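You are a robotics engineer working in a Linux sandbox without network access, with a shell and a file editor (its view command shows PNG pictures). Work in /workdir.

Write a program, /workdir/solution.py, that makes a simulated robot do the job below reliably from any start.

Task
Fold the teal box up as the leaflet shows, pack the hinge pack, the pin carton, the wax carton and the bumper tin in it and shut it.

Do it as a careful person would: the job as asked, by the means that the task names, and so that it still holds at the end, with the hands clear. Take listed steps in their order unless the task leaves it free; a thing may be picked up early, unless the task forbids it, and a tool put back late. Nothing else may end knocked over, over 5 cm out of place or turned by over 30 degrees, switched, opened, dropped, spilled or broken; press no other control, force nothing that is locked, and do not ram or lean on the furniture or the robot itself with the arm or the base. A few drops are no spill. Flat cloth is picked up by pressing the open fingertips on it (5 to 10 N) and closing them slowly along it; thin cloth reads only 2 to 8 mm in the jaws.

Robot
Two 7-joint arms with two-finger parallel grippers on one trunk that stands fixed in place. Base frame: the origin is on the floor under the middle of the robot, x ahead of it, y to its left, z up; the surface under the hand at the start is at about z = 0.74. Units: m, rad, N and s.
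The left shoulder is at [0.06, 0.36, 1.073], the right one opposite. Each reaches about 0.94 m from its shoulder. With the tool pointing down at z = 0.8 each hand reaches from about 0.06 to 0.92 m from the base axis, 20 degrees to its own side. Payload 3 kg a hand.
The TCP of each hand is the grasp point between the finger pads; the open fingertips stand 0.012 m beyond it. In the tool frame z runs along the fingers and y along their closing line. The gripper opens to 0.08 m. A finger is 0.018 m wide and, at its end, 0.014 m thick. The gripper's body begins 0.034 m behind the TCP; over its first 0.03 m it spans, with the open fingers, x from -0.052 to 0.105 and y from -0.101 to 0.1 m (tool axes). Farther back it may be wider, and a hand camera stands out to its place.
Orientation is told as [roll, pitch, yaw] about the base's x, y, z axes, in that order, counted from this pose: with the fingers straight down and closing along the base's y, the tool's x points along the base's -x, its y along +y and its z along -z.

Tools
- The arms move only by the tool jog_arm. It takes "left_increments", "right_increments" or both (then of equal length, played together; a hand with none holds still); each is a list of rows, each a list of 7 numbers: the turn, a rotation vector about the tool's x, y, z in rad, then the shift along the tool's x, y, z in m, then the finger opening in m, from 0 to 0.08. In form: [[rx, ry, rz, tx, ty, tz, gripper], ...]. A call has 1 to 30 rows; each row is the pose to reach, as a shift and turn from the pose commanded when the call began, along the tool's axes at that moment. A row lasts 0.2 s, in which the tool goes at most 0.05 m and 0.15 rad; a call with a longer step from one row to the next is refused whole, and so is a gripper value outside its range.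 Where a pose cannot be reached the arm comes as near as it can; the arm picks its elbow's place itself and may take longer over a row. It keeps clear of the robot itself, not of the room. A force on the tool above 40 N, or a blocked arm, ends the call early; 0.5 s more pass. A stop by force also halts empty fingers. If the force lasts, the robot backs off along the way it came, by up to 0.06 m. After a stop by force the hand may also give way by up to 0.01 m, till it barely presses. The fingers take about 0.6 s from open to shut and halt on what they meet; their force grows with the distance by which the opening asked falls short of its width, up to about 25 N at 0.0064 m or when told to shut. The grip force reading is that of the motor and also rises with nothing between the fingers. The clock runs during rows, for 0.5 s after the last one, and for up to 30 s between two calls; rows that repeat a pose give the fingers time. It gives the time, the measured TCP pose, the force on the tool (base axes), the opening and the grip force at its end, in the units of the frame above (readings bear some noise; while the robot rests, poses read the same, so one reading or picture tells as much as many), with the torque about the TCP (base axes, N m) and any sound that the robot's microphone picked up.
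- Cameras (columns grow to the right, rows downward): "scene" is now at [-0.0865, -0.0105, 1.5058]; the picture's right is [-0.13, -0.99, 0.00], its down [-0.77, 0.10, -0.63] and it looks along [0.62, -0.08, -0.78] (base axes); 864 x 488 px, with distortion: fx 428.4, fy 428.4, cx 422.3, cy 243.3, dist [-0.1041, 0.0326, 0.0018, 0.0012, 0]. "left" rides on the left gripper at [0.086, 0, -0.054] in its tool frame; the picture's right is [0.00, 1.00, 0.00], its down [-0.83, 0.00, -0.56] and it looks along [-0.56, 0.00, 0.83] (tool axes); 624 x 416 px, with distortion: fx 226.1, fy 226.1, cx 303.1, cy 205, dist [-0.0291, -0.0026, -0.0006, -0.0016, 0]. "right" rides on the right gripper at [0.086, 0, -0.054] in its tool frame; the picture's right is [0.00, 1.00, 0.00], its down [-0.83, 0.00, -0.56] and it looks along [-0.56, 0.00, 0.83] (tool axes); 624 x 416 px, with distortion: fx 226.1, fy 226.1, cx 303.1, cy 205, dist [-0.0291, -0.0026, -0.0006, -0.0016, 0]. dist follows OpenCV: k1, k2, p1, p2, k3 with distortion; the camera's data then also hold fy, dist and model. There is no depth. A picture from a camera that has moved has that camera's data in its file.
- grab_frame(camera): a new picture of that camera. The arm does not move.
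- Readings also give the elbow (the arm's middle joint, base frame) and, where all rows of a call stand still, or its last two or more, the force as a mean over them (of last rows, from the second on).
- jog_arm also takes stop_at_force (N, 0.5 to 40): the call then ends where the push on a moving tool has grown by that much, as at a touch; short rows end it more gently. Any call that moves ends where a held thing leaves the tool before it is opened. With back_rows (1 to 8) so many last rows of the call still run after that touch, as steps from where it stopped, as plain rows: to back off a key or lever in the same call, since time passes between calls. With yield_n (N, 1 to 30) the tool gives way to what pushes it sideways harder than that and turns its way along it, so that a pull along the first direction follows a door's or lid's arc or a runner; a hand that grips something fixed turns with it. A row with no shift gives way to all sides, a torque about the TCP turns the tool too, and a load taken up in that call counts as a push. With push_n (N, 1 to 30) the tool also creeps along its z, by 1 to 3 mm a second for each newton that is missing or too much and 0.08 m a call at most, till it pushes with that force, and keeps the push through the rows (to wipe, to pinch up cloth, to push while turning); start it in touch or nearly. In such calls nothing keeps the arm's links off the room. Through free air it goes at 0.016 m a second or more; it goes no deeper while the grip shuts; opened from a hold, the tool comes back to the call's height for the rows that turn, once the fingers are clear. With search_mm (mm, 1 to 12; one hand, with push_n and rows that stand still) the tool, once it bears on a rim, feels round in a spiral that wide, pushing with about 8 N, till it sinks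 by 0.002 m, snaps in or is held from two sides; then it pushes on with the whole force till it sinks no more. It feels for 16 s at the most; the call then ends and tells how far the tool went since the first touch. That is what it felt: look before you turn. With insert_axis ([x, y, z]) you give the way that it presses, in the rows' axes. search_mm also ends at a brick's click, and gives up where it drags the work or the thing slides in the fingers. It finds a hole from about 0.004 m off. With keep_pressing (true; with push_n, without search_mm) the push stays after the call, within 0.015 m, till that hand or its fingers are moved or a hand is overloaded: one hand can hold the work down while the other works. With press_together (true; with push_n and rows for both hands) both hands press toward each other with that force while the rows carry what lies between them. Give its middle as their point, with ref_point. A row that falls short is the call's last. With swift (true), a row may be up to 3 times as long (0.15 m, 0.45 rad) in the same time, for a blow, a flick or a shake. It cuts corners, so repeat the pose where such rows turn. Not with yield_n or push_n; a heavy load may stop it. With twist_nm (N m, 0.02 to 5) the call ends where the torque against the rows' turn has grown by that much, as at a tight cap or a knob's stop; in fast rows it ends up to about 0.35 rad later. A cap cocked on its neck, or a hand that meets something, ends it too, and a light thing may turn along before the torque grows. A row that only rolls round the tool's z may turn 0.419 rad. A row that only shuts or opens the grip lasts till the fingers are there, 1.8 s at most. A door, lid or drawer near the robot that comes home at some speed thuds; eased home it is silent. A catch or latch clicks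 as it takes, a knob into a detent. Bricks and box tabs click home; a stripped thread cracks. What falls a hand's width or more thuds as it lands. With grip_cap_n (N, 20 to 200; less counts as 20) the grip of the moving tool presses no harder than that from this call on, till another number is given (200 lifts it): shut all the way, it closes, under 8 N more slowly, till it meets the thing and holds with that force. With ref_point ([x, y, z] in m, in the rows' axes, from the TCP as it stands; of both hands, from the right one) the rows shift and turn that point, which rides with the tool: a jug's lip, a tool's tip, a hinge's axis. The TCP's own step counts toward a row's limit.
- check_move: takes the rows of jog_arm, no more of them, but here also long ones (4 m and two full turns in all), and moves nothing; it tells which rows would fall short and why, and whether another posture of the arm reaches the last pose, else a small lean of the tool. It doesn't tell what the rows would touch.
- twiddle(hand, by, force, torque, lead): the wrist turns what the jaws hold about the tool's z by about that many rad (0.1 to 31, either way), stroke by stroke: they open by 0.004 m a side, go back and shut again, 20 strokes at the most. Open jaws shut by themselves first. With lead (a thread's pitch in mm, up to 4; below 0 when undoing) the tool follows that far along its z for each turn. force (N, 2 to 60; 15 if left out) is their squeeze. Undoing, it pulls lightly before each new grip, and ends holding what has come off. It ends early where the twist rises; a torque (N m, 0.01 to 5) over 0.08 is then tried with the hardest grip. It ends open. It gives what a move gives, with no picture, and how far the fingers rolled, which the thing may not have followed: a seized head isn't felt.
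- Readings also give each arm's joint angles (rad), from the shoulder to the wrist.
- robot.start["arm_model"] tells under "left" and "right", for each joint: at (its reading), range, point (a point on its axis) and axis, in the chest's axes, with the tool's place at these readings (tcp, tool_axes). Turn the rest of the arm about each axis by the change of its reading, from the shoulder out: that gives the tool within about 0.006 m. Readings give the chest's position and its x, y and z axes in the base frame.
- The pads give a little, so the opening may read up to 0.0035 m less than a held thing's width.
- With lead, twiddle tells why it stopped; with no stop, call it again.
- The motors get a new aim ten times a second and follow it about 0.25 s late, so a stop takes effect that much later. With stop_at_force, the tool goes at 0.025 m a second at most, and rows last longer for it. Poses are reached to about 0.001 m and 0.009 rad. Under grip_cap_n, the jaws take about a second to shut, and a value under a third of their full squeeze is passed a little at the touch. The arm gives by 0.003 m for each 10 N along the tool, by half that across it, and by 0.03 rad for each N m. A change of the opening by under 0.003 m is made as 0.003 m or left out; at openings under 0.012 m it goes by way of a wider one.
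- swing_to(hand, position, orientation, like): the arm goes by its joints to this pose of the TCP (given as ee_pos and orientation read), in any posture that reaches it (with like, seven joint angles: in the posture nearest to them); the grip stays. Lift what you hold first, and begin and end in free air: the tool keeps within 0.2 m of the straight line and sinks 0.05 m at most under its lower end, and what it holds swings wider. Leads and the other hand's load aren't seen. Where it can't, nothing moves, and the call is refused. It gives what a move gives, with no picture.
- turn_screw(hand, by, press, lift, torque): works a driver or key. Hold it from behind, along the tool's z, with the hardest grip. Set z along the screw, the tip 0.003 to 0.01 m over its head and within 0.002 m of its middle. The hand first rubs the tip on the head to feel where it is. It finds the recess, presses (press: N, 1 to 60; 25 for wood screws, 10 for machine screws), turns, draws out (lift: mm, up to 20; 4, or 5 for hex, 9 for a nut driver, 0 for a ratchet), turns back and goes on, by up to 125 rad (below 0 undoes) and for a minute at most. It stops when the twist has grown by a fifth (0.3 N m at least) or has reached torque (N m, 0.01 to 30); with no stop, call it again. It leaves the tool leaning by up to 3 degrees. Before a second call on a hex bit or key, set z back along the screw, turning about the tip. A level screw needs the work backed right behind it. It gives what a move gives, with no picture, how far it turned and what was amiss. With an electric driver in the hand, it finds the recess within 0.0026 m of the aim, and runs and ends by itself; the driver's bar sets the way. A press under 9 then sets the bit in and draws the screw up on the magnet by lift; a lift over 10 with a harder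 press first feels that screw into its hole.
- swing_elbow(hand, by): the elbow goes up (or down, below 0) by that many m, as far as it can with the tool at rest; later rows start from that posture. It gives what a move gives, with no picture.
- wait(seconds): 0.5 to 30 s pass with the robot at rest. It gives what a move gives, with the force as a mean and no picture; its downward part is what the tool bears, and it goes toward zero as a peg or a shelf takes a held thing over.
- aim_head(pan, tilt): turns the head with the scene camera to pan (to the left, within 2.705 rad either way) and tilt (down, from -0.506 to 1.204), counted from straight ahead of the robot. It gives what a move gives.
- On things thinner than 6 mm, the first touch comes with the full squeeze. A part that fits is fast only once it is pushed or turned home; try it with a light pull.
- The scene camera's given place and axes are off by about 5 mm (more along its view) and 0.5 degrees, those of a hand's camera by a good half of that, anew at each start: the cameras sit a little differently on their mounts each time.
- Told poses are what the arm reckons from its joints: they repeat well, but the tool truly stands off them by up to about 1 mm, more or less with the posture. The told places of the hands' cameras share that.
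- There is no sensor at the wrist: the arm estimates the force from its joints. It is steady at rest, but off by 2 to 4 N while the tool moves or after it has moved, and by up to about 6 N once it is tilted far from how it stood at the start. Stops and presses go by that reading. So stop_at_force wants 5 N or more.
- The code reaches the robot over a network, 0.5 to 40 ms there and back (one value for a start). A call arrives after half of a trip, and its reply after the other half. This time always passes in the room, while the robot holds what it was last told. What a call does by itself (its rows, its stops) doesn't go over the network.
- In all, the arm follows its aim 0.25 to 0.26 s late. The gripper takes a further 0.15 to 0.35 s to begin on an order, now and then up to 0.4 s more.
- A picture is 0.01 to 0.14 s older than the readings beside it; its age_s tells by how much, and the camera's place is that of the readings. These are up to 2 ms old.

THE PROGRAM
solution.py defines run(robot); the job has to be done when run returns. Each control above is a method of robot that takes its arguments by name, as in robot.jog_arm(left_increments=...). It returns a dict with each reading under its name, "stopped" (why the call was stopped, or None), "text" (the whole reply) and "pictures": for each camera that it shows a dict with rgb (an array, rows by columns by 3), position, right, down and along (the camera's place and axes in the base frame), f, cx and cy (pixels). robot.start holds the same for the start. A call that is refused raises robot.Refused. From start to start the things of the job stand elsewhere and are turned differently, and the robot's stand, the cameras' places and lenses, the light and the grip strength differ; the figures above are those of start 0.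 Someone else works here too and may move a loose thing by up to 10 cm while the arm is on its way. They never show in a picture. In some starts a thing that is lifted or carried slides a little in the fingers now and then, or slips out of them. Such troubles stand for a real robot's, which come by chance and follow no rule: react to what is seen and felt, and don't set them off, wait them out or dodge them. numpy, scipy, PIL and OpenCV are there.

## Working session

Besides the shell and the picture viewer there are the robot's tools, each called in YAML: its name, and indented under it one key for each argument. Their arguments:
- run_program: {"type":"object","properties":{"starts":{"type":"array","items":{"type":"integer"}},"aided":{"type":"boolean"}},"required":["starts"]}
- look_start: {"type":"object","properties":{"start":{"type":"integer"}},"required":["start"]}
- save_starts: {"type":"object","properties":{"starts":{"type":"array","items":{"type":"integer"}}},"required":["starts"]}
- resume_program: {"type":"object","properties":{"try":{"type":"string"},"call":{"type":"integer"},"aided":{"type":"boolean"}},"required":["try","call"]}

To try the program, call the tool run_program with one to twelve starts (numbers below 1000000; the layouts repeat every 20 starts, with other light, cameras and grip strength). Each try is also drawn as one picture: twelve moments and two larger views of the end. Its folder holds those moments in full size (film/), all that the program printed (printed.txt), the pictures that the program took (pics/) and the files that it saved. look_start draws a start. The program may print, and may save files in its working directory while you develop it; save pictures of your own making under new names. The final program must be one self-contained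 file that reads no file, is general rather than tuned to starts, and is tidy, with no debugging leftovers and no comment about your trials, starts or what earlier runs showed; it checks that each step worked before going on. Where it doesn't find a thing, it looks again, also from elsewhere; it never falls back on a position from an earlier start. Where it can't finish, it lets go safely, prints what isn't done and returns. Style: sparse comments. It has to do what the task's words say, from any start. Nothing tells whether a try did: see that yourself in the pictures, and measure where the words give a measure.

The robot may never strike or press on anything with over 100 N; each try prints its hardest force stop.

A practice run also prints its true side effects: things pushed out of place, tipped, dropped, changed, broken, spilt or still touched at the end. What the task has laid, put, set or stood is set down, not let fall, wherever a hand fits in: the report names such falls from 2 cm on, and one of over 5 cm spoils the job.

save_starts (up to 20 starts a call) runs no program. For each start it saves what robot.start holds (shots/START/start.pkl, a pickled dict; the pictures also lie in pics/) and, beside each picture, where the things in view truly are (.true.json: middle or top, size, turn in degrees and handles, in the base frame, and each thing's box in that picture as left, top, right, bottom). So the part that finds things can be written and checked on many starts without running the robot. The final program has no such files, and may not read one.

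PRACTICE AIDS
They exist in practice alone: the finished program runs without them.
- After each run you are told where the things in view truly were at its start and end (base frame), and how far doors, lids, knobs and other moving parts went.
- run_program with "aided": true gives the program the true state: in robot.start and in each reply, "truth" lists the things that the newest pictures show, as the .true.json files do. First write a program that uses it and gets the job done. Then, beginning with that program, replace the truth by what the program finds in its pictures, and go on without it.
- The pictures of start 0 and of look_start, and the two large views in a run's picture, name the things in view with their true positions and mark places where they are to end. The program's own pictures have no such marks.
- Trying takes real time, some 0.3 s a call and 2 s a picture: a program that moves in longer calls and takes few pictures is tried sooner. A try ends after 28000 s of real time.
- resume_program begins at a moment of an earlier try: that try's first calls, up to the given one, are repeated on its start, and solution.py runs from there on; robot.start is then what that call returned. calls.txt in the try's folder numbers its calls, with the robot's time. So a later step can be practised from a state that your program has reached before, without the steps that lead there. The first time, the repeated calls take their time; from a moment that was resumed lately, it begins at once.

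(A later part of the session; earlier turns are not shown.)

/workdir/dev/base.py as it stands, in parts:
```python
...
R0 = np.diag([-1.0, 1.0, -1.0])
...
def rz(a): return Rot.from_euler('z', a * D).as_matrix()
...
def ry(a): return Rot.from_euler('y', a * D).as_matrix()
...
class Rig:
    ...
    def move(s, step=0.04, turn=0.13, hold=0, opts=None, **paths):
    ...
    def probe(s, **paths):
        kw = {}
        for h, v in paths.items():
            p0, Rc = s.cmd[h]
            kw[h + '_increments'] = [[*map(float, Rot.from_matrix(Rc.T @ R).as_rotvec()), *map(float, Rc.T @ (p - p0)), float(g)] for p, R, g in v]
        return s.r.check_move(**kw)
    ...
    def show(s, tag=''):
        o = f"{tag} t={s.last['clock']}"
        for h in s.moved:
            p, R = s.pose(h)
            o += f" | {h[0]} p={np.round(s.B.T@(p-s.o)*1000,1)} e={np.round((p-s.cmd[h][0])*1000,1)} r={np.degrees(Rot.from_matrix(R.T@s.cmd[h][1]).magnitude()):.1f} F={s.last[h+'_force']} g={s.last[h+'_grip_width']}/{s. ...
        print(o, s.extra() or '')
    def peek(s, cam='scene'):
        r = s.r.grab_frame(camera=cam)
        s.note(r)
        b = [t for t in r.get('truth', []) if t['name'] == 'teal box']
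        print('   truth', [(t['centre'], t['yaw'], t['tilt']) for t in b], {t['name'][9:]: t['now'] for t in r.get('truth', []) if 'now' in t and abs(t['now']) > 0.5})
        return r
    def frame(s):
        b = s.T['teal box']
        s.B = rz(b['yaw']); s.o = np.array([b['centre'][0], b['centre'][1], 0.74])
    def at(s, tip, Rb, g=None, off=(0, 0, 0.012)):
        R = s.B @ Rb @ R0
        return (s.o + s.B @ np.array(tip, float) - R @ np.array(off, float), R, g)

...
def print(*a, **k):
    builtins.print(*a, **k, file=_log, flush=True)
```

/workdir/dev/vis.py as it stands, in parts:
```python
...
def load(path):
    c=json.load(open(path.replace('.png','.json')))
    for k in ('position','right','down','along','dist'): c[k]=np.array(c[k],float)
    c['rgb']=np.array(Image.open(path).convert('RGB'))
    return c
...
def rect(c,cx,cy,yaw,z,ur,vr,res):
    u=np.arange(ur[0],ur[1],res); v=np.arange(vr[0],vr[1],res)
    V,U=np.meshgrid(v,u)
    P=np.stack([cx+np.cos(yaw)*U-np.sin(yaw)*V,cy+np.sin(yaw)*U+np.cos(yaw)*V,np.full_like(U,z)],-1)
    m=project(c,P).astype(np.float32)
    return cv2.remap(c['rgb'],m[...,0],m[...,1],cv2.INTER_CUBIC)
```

```bash
cd /workdir; ls; ls runs; cat dev/base.py; cat dev/vis.py; cat dev/sheet.py; echo ------; diff dev/base.py solution.py
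```

```text
dev
pics
runs
shots
solution.py
start0
002_start3
003_start0
004_start19
005_start19
006_start19
007_start19
008_start19
009_start19
010_start19
011_start19
import numpy as np
import cv2
from scipy.spatial.transform import Rotation as Rot

R0 = np.diag([-1.0, 1.0, -1.0])
D = np.pi / 180
def rz(a): return Rot.from_euler('z', a * D).as_matrix()
def rx(a): return Rot.from_euler('x', a * D).as_matrix()
def ry(a): return Rot.from_euler('y', a * D).as_matrix()
np.set_printoptions(precision=4, suppress=True, linewidth=200)

class Rig:
    def __init__(s, robot):
        s.r = robot
        s.last = robot.start
        s.cmd = {h: s.pose(h) for h in ('left', 'right')}
        s.grip = {h: robot.start[h + '_grip_width'] for h in ('left', 'right')}
        s.T = {}
        s.note(robot.start)
    def note(s, r):
        for t in r.get('truth', []) or []:
            s.T[t['name']] = t
    def pose(s, h):
        return np.array(s.last[h + '_ee_pos']), Rot.from_euler('xyz', s.last[h + '_orientation']).as_matrix() @ R0
    def force(s, h):
        return np.array(s.last[h + '_force'])
    def move(s, step=0.04, turn=0.13, hold=0, opts=None, **paths):
        n = max(len(v) for v in paths.values()); s.moved = list(paths)
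        cur = {h: (*s.cmd[h], s.grip[h]) for h in paths}
        seq = {h: [] for h in paths}
        for i in range(n):
            tg = {}
            k = 1
            for h, v in paths.items():
                p, R, g = v[min(i, len(v) - 1)]
                p = cur[h][0] if p is None else np.array(p, float)
                R = cur[h][1] if R is None else R
                g = cur[h][2] if g is None else g
                tg[h] = (p, R, g)
                k = max(k, int(np.ceil(np.linalg.norm(p - cur[h][0]) / step - 1e-6)), int(np.ceil(Rot.from_matrix(cur[h][1].T @ R).magnitude() / turn - 1e-6)))
            for h in paths:
                w = Rot.from_matrix(cur[h][1].T @ tg[h][1]).as_rotvec()
                for j in range(1, k + 1):
                    t = j / k
                    seq[h].append((cur[h][0] + t * (tg[h][0] - cur[h][0]), cur[h][1] @ Rot.from_rotvec(t * w).as_matrix(), tg[h][2]))
                cur[h] = tg[h]
        for h in paths:
            seq[h] += [seq[h][-1]] * hold
        N = len(next(iter(seq.values())))
        for a in range(0, N, 30):
            kw = dict(opts or {})
            for h in paths:
                p0, Rc = s.cmd[h]
                kw[h + '_increments'] = [[*map(float, Rot.from_matrix(Rc.T @ R).as_rotvec()), *map(float, Rc.T @ (p - p0)), float(np.clip(g, 0, 0.08))] for p, R, g in seq[h][a:a + 30]]
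            s.last = s.r.jog_arm(**kw)
            short = False
            for h in paths:
                p, R, g = seq[h][a:a + 30][-1]
                s.cmd[h] = (p, R); s.grip[h] = g
                q, Q = s.pose(h)
                if not s.last['stopped'] and 'push_n' not in kw and ('out of reach' in s.last['text'] or np.linalg.norm(q - p) > 0.014 or Rot.from_matrix(Q.T @ R).magnitude() > 0.06):
                    print('SHORT', h, q - p, Rot.from_matrix(Q.T @ R).magnitude(), s.extra()); short = True
            if s.last['stopped'] or short or 'push_n' in kw:
                if s.last['stopped']: print('STOPPED', s.last['stopped'][:75])
                for h in paths: s.cmd[h] = s.pose(h)
                return False
        return True
    def probe(s, **paths):
        kw = {}
        for h, v in paths.items():
            p0, Rc = s.cmd[h]
            kw[h + '_increments'] = [[*map(float, Rot.from_matrix(Rc.T @ R).as_rotvec()), *map(float, Rc.T @ (p - p0)), float(g)] for p, R, g in v]
        return s.r.check_move(**kw)
    def extra(s):
        return [l for l in s.last['text'].split('\n') if not l.startswith(('stopped', 'stops so far', 'clock', 'left_', 'right_', 'chest', 'head', 'left joints', 'right joints'))]
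    def show(s, tag=''):
        o = f"{tag} t={s.last['clock']}"
        for h in s.moved:
            p, R = s.pose(h)
            o += f" | {h[0]} p={np.round(s.B.T@(p-s.o)*1000,1)} e={np.round((p-s.cmd[h][0])*1000,1)} r={np.degrees(Rot.from_matrix(R.T@s.cmd[h][1]).magnitude()):.1f} F={s.last[h+'_force']} g={s.last[h+'_grip_width']}/{s.last[h+'_finger_force']}"
        print(o, s.extra() or '')
    def peek(s, cam='scene'):
        r = s.r.grab_frame(camera=cam)
        s.note(r)
        b = [t for t in r.get('truth', []) if t['name'] == 'teal box']
        print('   truth', [(t['centre'], t['yaw'], t['tilt']) for t in b], {t['name'][9:]: t['now'] for t in r.get('truth', []) if 'now' in t and abs(t['now']) > 0.5})
        return r
    def frame(s):
        b = s.T['teal box']
        s.B = rz(b['yaw']); s.o = np.array([b['centre'][0], b['centre'][1], 0.74])
    def at(s, tip, Rb, g=None, off=(0, 0, 0.012)):
        R = s.B @ Rb @ R0
        return (s.o + s.B @ np.array(tip, float) - R @ np.array(off, float), R, g)

import builtins
_log = open('log.txt', 'w')
def print(*a, **k):
    builtins.print(*a, **k, file=_log, flush=True)
import json, numpy as np, cv2
from PIL import Image
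def load(path):
    c=json.load(open(path.replace('.png','.json')))
    for k in ('position','right','down','along','dist'): c[k]=np.array(c[k],float)
    c['rgb']=np.array(Image.open(path).convert('RGB'))
    return c
def project(c,P):
    d=np.asarray(P,float)-c['position']
    z=d@c['along']; x=d@c['right']/z; y=d@c['down']/z
    k1,k2,p1,p2,k3=c['dist']; r2=x*x+y*y; k=1+k1*r2+k2*r2*r2+k3*r2**3
    u=(x*k+2*p1*x*y+p2*(r2+2*x*x))*c['f']+c['cx']; v=(y*k+p1*(r2+2*y*y)+2*p2*x*y)*c['fy']+c['cy']
    bad=(z<0.01)|(r2>3.5)
    return np.stack([np.where(bad,-1e4,u),np.where(bad,-1e4,v)],-1)
def rect(c,cx,cy,yaw,z,ur,vr,res):
    u=np.arange(ur[0],ur[1],res); v=np.arange(vr[0],vr[1],res)
    V,U=np.meshgrid(v,u)
    P=np.stack([cx+np.cos(yaw)*U-np.sin(yaw)*V,cy+np.sin(yaw)*U+np.cos(yaw)*V,np.full_like(U,z)],-1)
    m=project(c,P).astype(np.float32)
    return cv2.remap(c['rgb'],m[...,0],m[...,1],cv2.INTER_CUBIC)
import sys,glob,os
from PIL import Image, ImageDraw
run=sys.argv[1]
run=sorted(glob.glob(f'/workdir/runs/{run}*'))[0]
sel=sys.argv[2] if len(sys.argv)>2 else ''
cols=int(sys.argv[3]) if len(sys.argv)>3 else 3
fs=sorted(glob.glob(run+'/pics/*.png'))
fs=[f for f in fs if not os.path.basename(f).startswith('000')]
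if sel and sel!='all':
    if ':' in sel:
        a,b=sel.split(':'); fs=fs[int(a) if a else None:int(b) if b else None]
    else:
        fs=[f for f in fs if any(k in os.path.basename(f) for k in sel.split(','))]
w=min(1872//cols,936); h=w*2//3
W=Image.new('RGB',(w*cols,h*((len(fs)+cols-1)//cols)))
for i,f in enumerate(fs):
    im=Image.open(f).convert('RGB')
    if 'scene' in f: im=im.crop((222,110,642,390))
    else: im=im.rotate(180)
    im=im.resize((w,h),Image.LANCZOS).point(lambda x:int(255*(x/255)**0.7))
    ImageDraw.Draw(im).text((4,4),os.path.basename(f),fill=(255,0,0))
    W.paste(im,((i%cols)*w,(i//cols)*h))
W.save('/tmp/s.png'); print(len(fs))
------
98a99,121
> 
> def run(robot):
>     g = Rig(robot); g.frame(); at = g.at
>     g.move(left=[at((0.0, 0.15, 0.15), rz(-90), 0)], right=[at((-0.1, -0.15, 0.15), rz(90), 0)])
>     for t in (0, 10, 20):
>         for uh, up in ((-0.02, -0.16), (-0.02, -0.09), (0.02, 0.16), (0.02, 0.09)):
>             r = g.probe(left=[at((uh, 0.15, 0.003), rx(-t) @ rz(-90), 0), at((uh, 0.0, 0.003), rx(-t) @ rz(-90), 0)], right=[at((up, -0.15, 0.003), rx(t) @ rz(90), 0), at((up, 0.0, 0.003), rx(t) @ rz(90), 0)])
>             print('P', t, uh, up, r['text'][:330].replace('\n', ' | '))
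>     print(r.keys())
>     RL = rx(-15) @ rz(-90); RR = rx(15) @ rz(90)
>     off = (0, -0.014, 0.012)
>     g.move(left=[at((0.0, 0.08, 0.02), RL, 0.08, (0.009, 0, 0.012))], right=[at((-0.155, -0.04, 0.02), RR, 0, (0.009, -0.014, 0.012))]); g.show('above')
>     g.move(left=[at((0.0, 0.06, 0.008), RL, 0.08, (0.009, 0, 0.012)), at((0.0, 0.06, -0.003), RL, 0.08, (0.009, 0, 0.012))], step=0.003); g.show('hold')
>     P = lambda u, z: at((u, -0.04, z), RR, 0, (0.009, -0.014, 0.012))
>     g.move(right=[P(-0.152, 0.004), P(-0.152, 0.0)], step=0.003); g.show('low')
>     L = 0.0445
>     g.move(right=[P(-0.0965 - L, 0.0)], step=0.003); g.show('in')
>     g.move(right=[P(-0.0965 - L * np.cos(a * D), 0.046 * np.sin(a * D)) for a in np.arange(5, 41, 5)]); g.show('arc'); g.peek('right')
>     g.move(right=[P(-0.15, 0.02)], step=0.01); g.peek('right')
>     for u in (-0.115, -0.098, -0.088, -0.078, -0.068):
>         g.move(right=[P(-0.15, 0.005), P(-0.135, 0.005), P(u, 0.022)], hold=1, step=0.008); g.show(f'push {u}'); g.peek('right')
>         g.move(right=[P(-0.15, 0.02)], hold=2, step=0.01); g.peek('right')
>     robot.wait(seconds=20); g.peek('right')
```

View /workdir/start0/pics/000_scene.png

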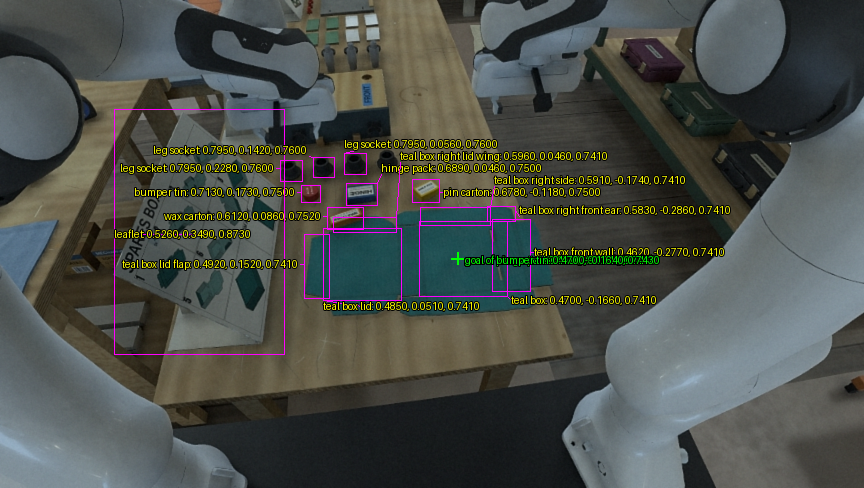

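```bash
cd /workdir; cat > /tmp/a.py <<'E'
import sys; sys.path.insert(0,'dev')
from vis import *
import glob
ims=[]
for s in (19,5,10,12,2,7):
    c=load(f'shots/{s}/pics/000_scene.png') if glob.glob(f'shots/{s}/pics/000_scene.png') else load(glob.glob(f'shots/{s}/pics/*scene.png')[0])
    im=rect(c,0,0,0,0.74,(0.1,0.95),(-0.7,0.5),0.002)[::-1,::-1].copy()
    im=(255*(im/255.)**0.7).astype(np.uint8)
    for x in np.arange(0.2,0.95,0.1):
        r=int((0.95-x)/0.002); cv2.line(im,(0,r),(8,r),(255,0,0),1); cv2.putText(im,f'{x:.1f}',(10,r+4),0,0.4,(255,255,0),1)
    for y in np.arange(-0.6,0.5,0.1):
        q=int((0.5-y)/0.002); cv2.line(im,(q,424),(q,414),(255,0,0),1); cv2.putText(im,f'{y:.1f}',(q-12,410),0,0.4,(255,255,0),1)
    cv2.putText(im,str(s),(560,20),0,0.6,(255,0,0),2)
    ims.append(im)
Image.fromarray(np.vstack([np.hstack(ims[:3]),np.hstack(ims[3:])])).save('/tmp/s.png')
E
python3 /tmp/a.py; python3 -c "
import json,glob
for t in json.load(open(glob.glob('shots/19/pics/*scene.true.json')[0])) if True else []:
    print(t if isinstance(t,str) else {k:v for k,v in t.items() if k!='box'})
" | cut -c1-260 | head -40
```

```text
time_s
things
```

View /tmp/s.png

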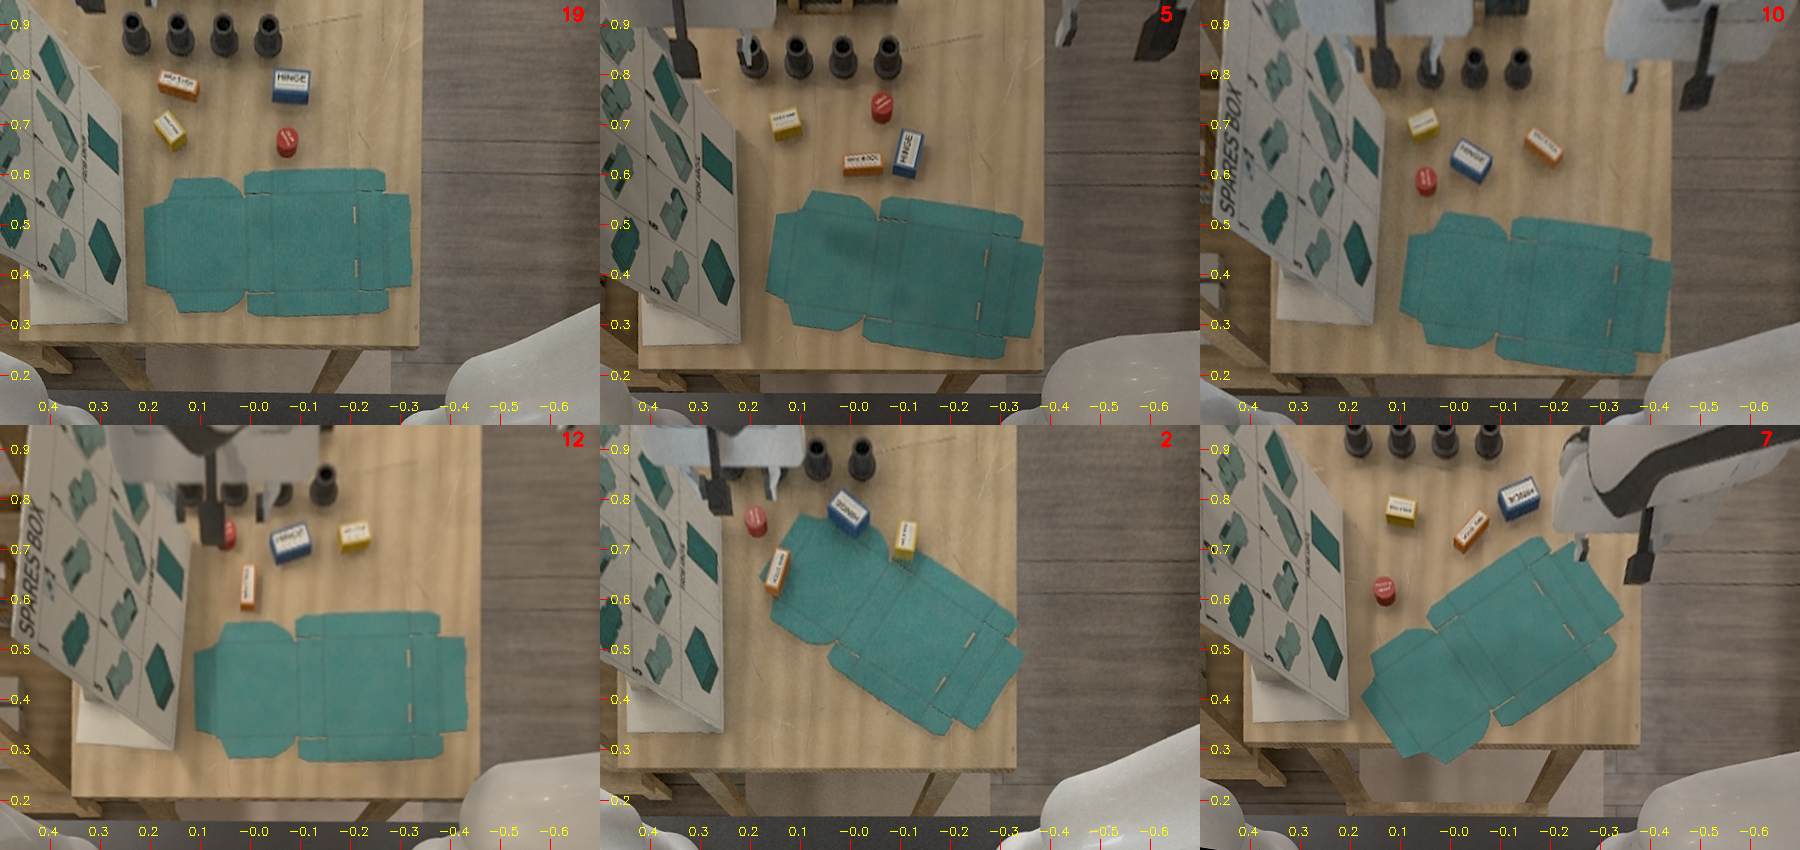

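```bash
cd /workdir; cat dev/base.py > solution.py; cat >> solution.py <<'E'

def run(robot):
    g = Rig(robot); g.frame(); at = g.at
    L = rz(-90)
    g.move(left=[at((0, 0.2, 0.2), L, 0.08), at((0, 0.2, 0.012), L)], right=[((0.42, -0.5, 1.0), rz(90) @ R0, 0.08)])
    g.move(left=[at((0, 0.2, 0.0005), L)], step=0.003); g.show('press')
    g.o = np.array([0.47, -0.33, 0.74]); g.B = rz(0)
    g.move(left=[at((0, 0.2, 0.0005), L)], step=0.015, turn=0.04); g.show('dragged')
    g.move(left=[at((0, 0.2, 0.05), L), at((0, 0.3, 0.3), L)])
    robot.aim_head(pan=-0.5, tilt=0.9)
    g.peek(); g.frame()
    def P(th, r=0.024, gr=None, v=-0.07, d=0):
        return at((-0.0965 - (r + d) * np.cos(th * D), v, 0.0015 + (r + d) * np.sin(th * D)), ry(th - 90) @ rz(90), gr)
    print(g.probe(right=[P(30, gr=0.08, v=-0.2), P(30, gr=0.08)])['text'])
    g.move(right=[P(30, gr=0.08, d=0.07)]); g.show('pre')
    g.move(right=[P(30)], step=0.015); g.show('in'); g.peek('right')
    g.move(right=[P(30, gr=w) for w in np.arange(0.07, -0.001, -0.01)], hold=2); g.show('closed'); g.peek('right')
    cur = 30
    for th in (45, 60, 75, 90, 105, 115, 122):
        g.move(right=[P(a, gr=0) for a in np.linspace(cur, th, 6)], hold=1); g.show(f'rolled {th}'); print(g.last['right_ft_torque']); g.peek('right')
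        cur = th - 20
        g.move(right=[P(a) for a in np.linspace(th, cur, 5)] + [P(cur, gr=0.05)], hold=4); g.peek('right')
    robot.wait(seconds=20); g.peek('right'); g.peek()
E
```

```text
(no output)
```

run_program:
  starts: [19]
  aided: true

```text
start 19: the program ran to its end; ended at 61 s after 43 calls; force stops 0; side effects: none; picture: runs/012_start19/film.png
truly, at the start (base frame, m): teal box middle [0.463, -0.129, 0.741], turned 2.0 degrees; hinge pack middle [0.762, -0.076, 0.75], turned -93.0 degrees; teal box inside top [0.463, -0.127, 0.743], turned 2.0 degrees; pin carton middle [0.67, 0.16, 0.75], turned -141.0 degrees; wax carton middle [0.761, 0.145, 0.749], turned -106.0 degrees; bumper tin middle [0.653, -0.069, 0.75], turned -151.0 degrees; leaflet middle [0.504, 0.347, 0.873], turned 2.0 degrees; teal box right lid wing middle [0.565, 0.096, 0.741], turned to 0.0 degrees (shut 90.0, open 0.0); teal box right front ear middle [0.588, -0.236, 0.741], turned to -0.0 degrees (shut 90.0, open 0.0); teal box lid flap middle [0.451, 0.19, 0.741], turned to 0.0 degrees (shut 90.0, open 0.0); teal box lid middle [0.455, 0.089, 0.741], turned to 0.0 degrees (shut 90.0, open 0.0); teal box inner wall middle [0.47, -0.295, 0.741], turned to -0.0 degrees (shut 90.0, open 0.0); teal box wall top middle [0.469, -0.268, 0.741], turned to -0.0 degrees (shut 90.0, open 0.0); teal box right back ear middle [0.58, -0.013, 0.741], turned to 0.0 degrees (shut 90.0, open 0.0); teal box front wall middle [0.467, -0.24, 0.741], turned to -0.0 degrees (shut 90.0, open 0.0); teal box right side middle [0.584, -0.124, 0.741], turned to 0.0 degrees (shut 90.0, open 0.0)
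truly, at the end (base frame, m): teal box middle [0.465, -0.28, 0.742], turned -2.0 degrees; hinge pack middle [0.762, -0.076, 0.75], turned -93.0 degrees; teal box inside top [0.465, -0.278, 0.743], turned -2.0 degrees; pin carton middle [0.67, 0.16, 0.75], turned -141.0 degrees; wax carton middle [0.761, 0.145, 0.749], turned -106.0 degrees; bumper tin middle [0.653, -0.069, 0.75], turned -151.0 degrees; teal box left front ear middle [0.341, -0.389, 0.741], turned to 0.0 degrees (shut 90.0, open 0.0); teal box left side middle [0.344, -0.277, 0.742], turned to 0.0 degrees (shut 90.0, open 0.0); teal box front wall middle [0.462, -0.391, 0.741], turned to -0.2 degrees (shut 90.0, open 0.0); teal box wall top middle [0.461, -0.419, 0.741], turned to 0.0 degrees (shut 90.0, open 0.0); teal box inner wall middle [0.461, -0.446, 0.741], turned to 0.0 degrees (shut 90.0, open 0.0); teal box left back ear middle [0.347, -0.166, 0.742], turned to 0.0 degrees (shut 90.0, open 0.0); teal box back wall middle [0.468, -0.169, 0.742], turned to -0.0 degrees (shut 90.0, open 0.0); teal box right front ear middle [0.583, -0.396, 0.741], turned to 0.0 degrees (shut 90.0, open 0.0); teal box right side middle [0.586, -0.283, 0.742], turned to 0.0 degrees (shut 90.0, open 0.0); teal box right back ear middle [0.589, -0.173, 0.742], turned to 0.0 degrees (shut 90.0, open 0.0)
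truly, parts that move: teal box right lid wing turns from 90 (shut) to 0 (open) degrees: 0 at the start, 0 to 0.1 on the way, 0.1 at the end; teal box right front ear turns from 90 (shut) to 0 (open) degrees: -0 at the start, -0 to -0 on the way, 0 at the end; teal box lid flap turns from 90 (shut) to 0 (open) degrees: 0 at the start, 0 to 0.2 on the way, 0.2 at the end; teal box lid turns from 90 (shut) to 0 (open) degrees: 0 at the start, 0 to 0 on the way, 0 at the end; teal box inner wall turns from 90 (shut) to 0 (open) degrees: -0 at the start, -0 to -0 on the way, 0 at the end; teal box wall top turns from 90 (shut) to 0 (open) degrees: -0 at the start, -0 to -0 on the way, 0 at the end; teal box right back ear turns from 90 (shut) to 0 (open) degrees: 0 at the start, 0 to 0 on the way, 0 at the end; teal box front wall turns from 90 (shut) to 0 (open) degrees: -0 at the start, -0.2 to -0 on the way, -0.2 at the end
```

```bash
cd /workdir; cat runs/012*/log.txt | cut -c1-330; python3 dev/sheet.py 012 all 5
```

```text
press t=5.5 | l p=[ -0.5 200.2  15.7] e=[-0.5  0.2  3.2] r=0.2 F=[-1.5, 2.0, 7.7] g=0.08/0.1 
dragged t=8.8 | l p=[ -0.1 200.1  15.8] e=[-0.1  0.1  3.3] r=0.0 F=[0.0, 5.9, 10.6] g=0.08/0.1 
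   truth [([0.465, -0.28, 0.742], -2.0, 0)] {}
right hand would fall short: row 1, 2 (row 1: joint 4, 7 at its end (1 is at the shoulder); short by 0.086 m and 0.349 rad; no clear posture reaches the last pose from here; it does with the tool turned by [-0.087, 0.192, -0.157] rad about the base axes)
SHORT right [ 0.1014 -0.1087  0.1436] 0.7304525532896572 ["right hand out of reach, approached as far as the arm can: row 3 (row 3: the arm would meet the robot's body; short by 0.01 m and 0.035 rad)"]
pre t=14.2 | r p=[ -83.1 -175.1  198.1] e=[0. 0. 0.] r=0.0 F=[0.6, -0.4, -0.1] g=0.08/0.1 ["right hand out of reach, approached as far as the arm can: row 3 (row 3: the arm would meet the robot's body; short by 0.01 m and 0.035 rad)"]
SHORT right [ 0.0409 -0.1068  0.1779] 0.7304525532896574 ["right hand out of reach, approached as far as the arm can: row 1 (row 1: the arm would meet the robot's body; short by 0.013 m and 0.052 rad)"]
in t=14.9 | r p=[ -83.  -175.3  197.4] e=[0. 0. 0.] r=0.0 F=[0.3, 0.0, 0.1] g=0.08/0.0 ["right hand out of reach, approached as far as the arm can: row 1 (row 1: the arm would meet the robot's body; short by 0.013 m and 0.052 rad)"]
   truth [([0.465, -0.28, 0.742], -2.0, 0)] {}
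SHORT right [ 0.0409 -0.1069  0.1778] 0.7304525532896574 ["right hand out of reach, approached as far as the arm can: row 1 (row 1: the arm would meet the robot's body; short by 0.035 m and 0.122 rad)"]
closed t=16.2 | r p=[ -83.  -175.4  197.3] e=[0. 0. 0.] r=0.0 F=[0.3, -0.1, 0.0] g=0.0699/0.0 ["right hand out of reach, approached as far as the arm can: row 1 (row 1: the arm would meet the robot's body; short by 0.035 m and 0.122 rad)"]
   truth [([0.465, -0.28, 0.742], -2.0, 0)] {}
SHORT right [ 0.0352 -0.1067  0.1703] 0.46883835711778266 ["right hand out of reach, approached as far as the arm can: row 1 (row 1: the arm would meet the robot's body; short by 0.035 m and 0.122 rad)"]
rolled 45 t=17.5 | r p=[ -83.  -175.4  197.3] e=[0. 0. 0.] r=0.0 F=[0.3, -0.1, 0.0] g=0.0/28.3 ["right hand out of reach, approached as far as the arm can: row 1 (row 1: the arm would meet the robot's body; short by 0.035 m and 0.122 rad)"]
[-0.02, 0.16, -0.07]
   truth [([0.465, -0.28, 0.742], -2.0, 0)] {}
SHORT right [ 0.0424 -0.1069  0.1806] 0.81768286406063 ["right hand out of reach, approached as far as the arm can: row 1 (row 1: the arm would meet the robot's body; short by 0.034 m and 0.07 rad)"]
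   truth [([0.465, -0.28, 0.742], -2.0, 0)] {}
SHORT right [ 0.0278 -0.1064  0.1646] 0.20767815040369475 ["right hand out of reach, approached as far as the arm can: row 1 (row 1: the arm would meet the robot's body; short by 0.031 m and 0.122 rad)"]
rolled 60 t=19.1 | r p=[ -83.  -175.4  197.3] e=[0. 0. 0.] r=0.0 F=[0.4, -0.1, 0.0] g=0.0/29.3 ["right hand out of reach, approached as far as the arm can: row 1 (row 1: the arm would meet the robot's body; short by 0.031 m and 0.122 rad)"]
[-0.04, 0.16, -0.07]
   truth [([0.465, -0.28, 0.742], -2.0, 0)] {}
SHORT right [ 0.0373 -0.1068  0.1727] 0.5560242755660146 ["right hand out of reach, approached as far as the arm can: row 1 (row 1: the arm would meet the robot's body; short by 0.04 m and 0.035 rad)"]
   truth [([0.465, -0.28, 0.742], -2.0, 0)] {}
SHORT right [ 0.0191 -0.1061  0.161 ] 0.05935871160641352 ["right hand out of reach, approached as far as the arm can: row 1 (row 1: the arm would meet the robot's body; short by 0.034 m and 0.087 rad)"]
rolled 75 t=20.7 | r p=[ -83.  -175.4  197.3] e=[0. 0. 0.] r=0.0 F=[0.4, -0.2, 0.0] g=0.0/28.7 ["right hand out of reach, approached as far as the arm can: row 1 (row 1: the arm would meet the robot's body; short by 0.034 m and 0.087 rad)"]
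[-0.02, 0.17, -0.06]
   truth [([0.465, -0.28, 0.742], -2.0, 0)] {}
SHORT right [ 0.031  -0.1054  0.1652] 0.2946065352723085 ["right hand out of reach, approached as far as the arm can: row 1 (row 1: the arm would meet the robot's body; short by 0.038 m and 0.017 rad)"]
   truth [([0.465, -0.28, 0.742], -2.0, 0)] {}
SHORT right [ 0.0103 -0.1046  0.1587] 0.3177879072741366 ["right hand out of reach, approached as far as the arm can: row 1 (row 1: the arm would meet the robot's body; short by 0.04 m and 0.052 rad)"]
rolled 90 t=22.2 | r p=[ -82.6 -174.2  196.2] e=[0. 0. 0.] r=0.0 F=[0.3, -0.4, 0.3] g=0.0/28.9 ["right hand out of reach, approached as far as the arm can: row 1 (row 1: the arm would meet the robot's body; short by 0.04 m and 0.052 rad)"]
[-0.07, 0.14, 0.02]
   truth [([0.465, -0.28, 0.742], -2.0, 0)] {}
SHORT right [ 0.0226 -0.1051  0.1609] 0.03867086651404221 ["right hand out of reach, approached as far as the arm can: row 1 (row 1: the arm would meet the robot's body; short by 0.038 m and 0.07 rad)"]
   truth [([0.465, -0.28, 0.742], -2.0, 0)] {}
SHORT right [ 0.001  -0.1044  0.1599] 0.5792471435505947 ["right hand out of reach, approached as far as the arm can: row 1 (row 1: the arm would meet the robot's body; short by 0.039 m and 0.0 rad)"]
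rolled 105 t=23.8 | r p=[ -82.6 -174.3  196.2] e=[0. 0. 0.] r=0.0 F=[0.2, -0.4, 0.3] g=0.0/28.7 ["right hand out of reach, approached as far as the arm can: row 1 (row 1: the arm would meet the robot's body; short by 0.039 m and 0.0 rad)"]
[-0.07, 0.15, 0.03]
   truth [([0.465, -0.28, 0.742], -2.0, 0)] {}
   truth [([0.465, -0.28, 0.742], -2.0, 0)] {}
rolled 115 t=31.2 | r p=[-81.8 -70.   34.5] e=[-0.5  0.   0.4] r=0.4 F=[0.3, -0.8, -0.8] g=0.0/28.6 
[0.11, -0.05, 0.03]
   truth [([0.465, -0.28, 0.742], -2.0, 0)] {}
   truth [([0.465, -0.28, 0.742], -2.0, 0)] {}
rolled 122 t=37.0 | r p=[-78.3 -69.6  32.1] e=[-0.9  0.5  0.1] r=0.2 F=[-0.3, -1.2, -0.5] g=0.0/28.6 
[0.12, 0.02, -0.01]
   truth [([0.465, -0.28, 0.742], -2.0, 0)] {}
   truth [([0.465, -0.28, 0.742], -2.0, 0)] {}
   truth [([0.465, -0.28, 0.742], -2.0, 0)] {}
   truth [([0.465, -0.28, 0.742], -2.0, 0)] {}
19
```

```bash
cd /workdir; cat dev/base.py > solution.py; cat >> solution.py <<'E'

def run(robot):
    g = Rig(robot); g.frame(); at = g.at
    I = np.eye(3)
    def P(s, u, z, v):
        return at((s * (u + 0.009), v, z), I, 0)
    def both(pts, **k):
        return g.move(left=[P(1, u, z, 0.05) for u, z in pts], right=[P(-1, u, z, 0.01) for u, z in pts], **k)
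    both([(0.152, 0.15), (0.152, 0.01)]); g.show('above')
    both([(0.152, 0.0)], step=0.003); g.show('low')
    both([(0.1425, 0.0)], step=0.003); g.show('in'); g.peek('right')
    arc = lambda a0, a1: [(0.0965 + 0.049 * np.cos(a * D) - 0.003, 0.049 * np.sin(a * D)) for a in np.arange(a0, a1 + 1, 5)]
    both(arc(5, 20)); g.show('20'); g.peek('right')
    both(arc(25, 45)); g.show('45'); g.peek('right')
    both([(0.125, 0.033), (0.115, 0.03)], step=0.005); g.show('65'); g.peek('right')
    both([(0.145, 0.03)], step=0.01, hold=2); g.show('rel'); g.peek('right')
    both([(0.10, 0.03)], step=0.005); g.show('87'); g.peek('right')
    both([(0.145, 0.03)], step=0.01, hold=2); g.show('rel'); g.peek('right')
    both([(0.085, 0.03)], step=0.005); g.show('113'); g.peek('right')
    both([(0.145, 0.03)], step=0.01, hold=2); g.show('rel'); g.peek('right')
    robot.wait(seconds=25); g.peek('right')
E
```

```text
(no output)
```

run_program:
  starts: [19]
  aided: true

```text
start 19: the program ran to its end; ended at 48 s after 22 calls; force stops 0; side effects: none; picture: runs/013_start19/film.png
truly, at the start (base frame, m): teal box middle [0.463, -0.129, 0.741], turned 2.0 degrees; hinge pack middle [0.762, -0.076, 0.75], turned -93.0 degrees; teal box inside top [0.463, -0.127, 0.743], turned 2.0 degrees; pin carton middle [0.67, 0.16, 0.75], turned -141.0 degrees; wax carton middle [0.761, 0.145, 0.749], turned -106.0 degrees; bumper tin middle [0.653, -0.069, 0.75], turned -151.0 degrees; leaflet middle [0.504, 0.347, 0.873], turned 2.0 degrees; teal box right lid wing middle [0.565, 0.096, 0.741], turned to 0.0 degrees (shut 90.0, open 0.0); teal box right front ear middle [0.588, -0.236, 0.741], turned to -0.0 degrees (shut 90.0, open 0.0); teal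 box lid flap middle [0.451, 0.19, 0.741], turned to 0.0 degrees (shut 90.0, open 0.0); teal box lid middle [0.455, 0.089, 0.741], turned to 0.0 degrees (shut 90.0, open 0.0); teal box inner wall middle [0.47, -0.295, 0.741], turned to -0.0 degrees (shut 90.0, open 0.0); teal box wall top middle [0.469, -0.268, 0.741], turned to -0.0 degrees (shut 90.0, open 0.0); teal box right back ear middle [0.58, -0.013, 0.741], turned to 0.0 degrees (shut 90.0, open 0.0); teal box front wall middle [0.467, -0.24, 0.741], turned to -0.0 degrees (shut 90.0, open 0.0); teal box right side middle [0.584, -0.124, 0.741], turned to 0.0 degrees (shut 90.0, open 0.0)
truly, at the end (base frame, m): teal box middle [0.457, -0.131, 0.742], turned 6.0 degrees; hinge pack middle [0.762, -0.076, 0.75], turned -93.0 degrees; teal box inside top [0.456, -0.129, 0.743], turned 6.0 degrees; pin carton middle [0.67, 0.16, 0.75], turned -141.0 degrees; wax carton middle [0.761, 0.145, 0.749], turned -106.0 degrees; bumper tin middle [0.653, -0.069, 0.75], turned -151.0 degrees; teal box left side middle [0.336, -0.143, 0.742], turned to 1.2 degrees (shut 90.0, open 0.0); teal box right side middle [0.577, -0.118, 0.742], turned to 0.9 degrees (shut 90.0, open 0.0); teal box right back ear middle [0.566, -0.008, 0.742], turned to 0.5 degrees (shut 90.0, open 0.0); teal box left back ear middle [0.325, -0.033, 0.743], turned to 1.2 degrees (shut 90.0, open 0.0); teal box left front ear middle [0.348, -0.255, 0.742], turned to 0.0 degrees (shut 90.0, open 0.0); teal box right front ear middle [0.589, -0.23, 0.742], turned to 1.1 degrees (shut 90.0, open 0.0); teal box back wall middle [0.445, -0.02, 0.741], turned to -0.0 degrees (shut 90.0, open 0.0); teal box right lid wing middle [0.545, 0.1, 0.742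], turned to 0.0 degrees (shut 90.0, open 0.0); teal box front wall middle [0.468, -0.241, 0.742], turned to 0.3 degrees (shut 90.0, open 0.0); teal box left lid wing middle [0.324, 0.077, 0.742], turned to 0.5 degrees (shut 90.0, open 0.0)
truly, parts that move: teal box right lid wing turns from 90 (shut) to 0 (open) degrees: 0 at the start, 0 to 0 on the way, 0 at the end; teal box right front ear turns from 90 (shut) to 0 (open) degrees: -0 at the start, -0 to 1.1 on the way, 1.1 at the end; teal box lid flap turns from 90 (shut) to 0 (open) degrees: 0 at the start, 0 to 0 on the way, 0 at the end; teal box lid turns from 90 (shut) to 0 (open) degrees: 0 at the start, 0 to 0 on the way, 0 at the end; teal box inner wall turns from 90 (shut) to 0 (open) degrees: -0 at the start, -0 to -0 on the way, -0 at the end; teal box wall top turns from 90 (shut) to 0 (open) degrees: -0 at the start, -0 to 0.1 on the way, 0.1 at the end; teal box right back ear turns from 90 (shut) to 0 (open) degrees: 0 at the start, 0 to 0.5 on the way, 0.5 at the end; teal box front wall turns from 90 (shut) to 0 (open) degrees: -0 at the start, -0 to 0.3 on the way, 0.3 at the end
```

```bash
cd /workdir; cat runs/013*/log.txt | cut -c1-400; python3 dev/sheet.py 013 all 4
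```

```text
above t=3.5 | l p=[161.   50.3  21.7] e=[-0.1  0.3 -0.3] r=0.3 F=[-0.2, 0.4, -0.3] g=0.0/28.7 | r p=[-160.8   10.9   22.3] e=[0.2 0.9 0.3] r=0.3 F=[0.5, -1.3, -0.4] g=0.0/28.6 
low t=5.0 | l p=[160.8  50.5  13. ] e=[-0.3  0.5  1. ] r=0.3 F=[-0.8, 1.4, 2.2] g=0.0/28.2 | r p=[-160.8   10.4   12.3] e=[0.2 0.4 0.3] r=0.3 F=[0.2, -1.2, -0.2] g=0.0/28.9 
in t=6.3 | l p=[154.3  50.7  12.9] e=[2.7 0.8 0.9] r=0.4 F=[10.0, 0.6, -0.4] g=0.0/28.7 | r p=[-154.5    9.5   12.3] e=[-2.9 -0.6  0.3] r=0.2 F=[-8.8, -3.1, 2.9] g=0.0/28.8 
   truth [([0.463, -0.128, 0.742], 3.0, 0)] {}
20 t=7.7 | l p=[153.9  52.6  29.6] e=[5.3 2.7 0.8] r=0.5 F=[13.2, 2.2, -1.7] g=0.0/28.3 | r p=[-153.8    8.8   26.8] e=[-5.2 -1.4 -2. ] r=0.6 F=[-12.3, -3.9, -0.8] g=0.0/28.5 
   truth [([0.464, -0.128, 0.757], 3.0, 1)] {'back wall': -1.5}
45 t=9.3 | l p=[135.9  49.9  45.9] e=[-1.2 -0.2 -0.7] r=0.3 F=[-0.2, 0.2, -0.9] g=0.0/28.7 | r p=[-137.1   10.1   46.4] e=[ 0.   0.1 -0.2] r=0.2 F=[0.0, -0.8, 1.0] g=0.0/28.5 
   truth [([0.457, -0.131, 0.742], 6.0, 0)] {'left side': 1.2, 'right side': 0.9, 'left back ear': 1.2, 'right front ear': 1.1}
65 t=10.7 | l p=[123.9  50.   42.2] e=[-0.1  0.   0.2] r=0.3 F=[0.6, 1.8, -0.1] g=0.0/28.6 | r p=[-124.1   10.7   42. ] e=[-0.1  0.7  0. ] r=0.2 F=[-0.2, -1.1, 1.4] g=0.0/28.9 
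   truth [([0.457, -0.131, 0.742], 6.0, 0)] {'left side': 1.2, 'right side': 0.9, 'left back ear': 1.2, 'right front ear': 1.1}
rel t=12.3 | l p=[153.6  50.3  41.9] e=[-0.4  0.3 -0.1] r=0.3 F=[-0.9, 0.9, -1.3] g=0.0/29.0 | r p=[-154.     9.7   42.6] e=[ 0.1 -0.3  0.6] r=0.3 F=[2.2, 0.2, -0.9] g=0.0/28.4 
   truth [([0.457, -0.131, 0.742], 6.0, 0)] {'left side': 1.2, 'right side': 0.9, 'left back ear': 1.2, 'right front ear': 1.1}
87 t=14.7 | l p=[108.3  50.2  41.6] e=[-0.7  0.1 -0.4] r=0.3 F=[1.5, -0.1, -1.0] g=0.0/29.1 | r p=[-109.3   10.2   42. ] e=[-0.3  0.2  0. ] r=0.1 F=[-0.1, 0.2, 0.2] g=0.0/28.5 
   truth [([0.457, -0.131, 0.742], 6.0, 0)] {'left side': 1.2, 'right side': 0.9, 'left back ear': 1.2, 'right front ear': 1.1}
rel t=16.7 | l p=[153.9  50.2  42.1] e=[-0.1  0.2  0.1] r=0.3 F=[-0.6, 0.0, 0.2] g=0.0/28.8 | r p=[-154.3   10.    42.4] e=[-0.3 -0.   0.4] r=0.3 F=[1.9, -1.2, -0.5] g=0.0/29.1 
   truth [([0.457, -0.131, 0.742], 6.0, 0)] {'left side': 1.2, 'right side': 0.9, 'left back ear': 1.2, 'right front ear': 1.1}
113 t=20.0 | l p=[94.  49.8 42.4] e=[ 0.  -0.2  0.4] r=0.3 F=[0.4, -0.5, -1.3] g=0.0/28.9 | r p=[-93.7  10.4  41.5] e=[ 0.3  0.4 -0.5] r=0.1 F=[0.3, -0.3, -0.1] g=0.0/28.7 
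   truth [([0.457, -0.131, 0.742], 6.0, 0)] {'left side': 1.2, 'right side': 0.9, 'left back ear': 1.2, 'right front ear': 1.1}
rel t=22.2 | l p=[153.9  50.2  41.5] e=[-0.1  0.2 -0.5] r=0.3 F=[-0.5, 0.4, -0.5] g=0.0/28.6 | r p=[-153.8   10.    42.6] e=[ 0.2 -0.   0.6] r=0.2 F=[0.9, -0.2, -0.1] g=0.0/28.9 
   truth [([0.457, -0.131, 0.742], 6.0, 0)] {'left side': 1.2, 'right side': 0.9, 'left back ear': 1.2, 'right front ear': 1.1}
   truth [([0.457, -0.131, 0.742], 6.0, 0)] {'left side': 1.2, 'right side': 0.9, 'left back ear': 1.2, 'right front ear': 1.1}
10
```

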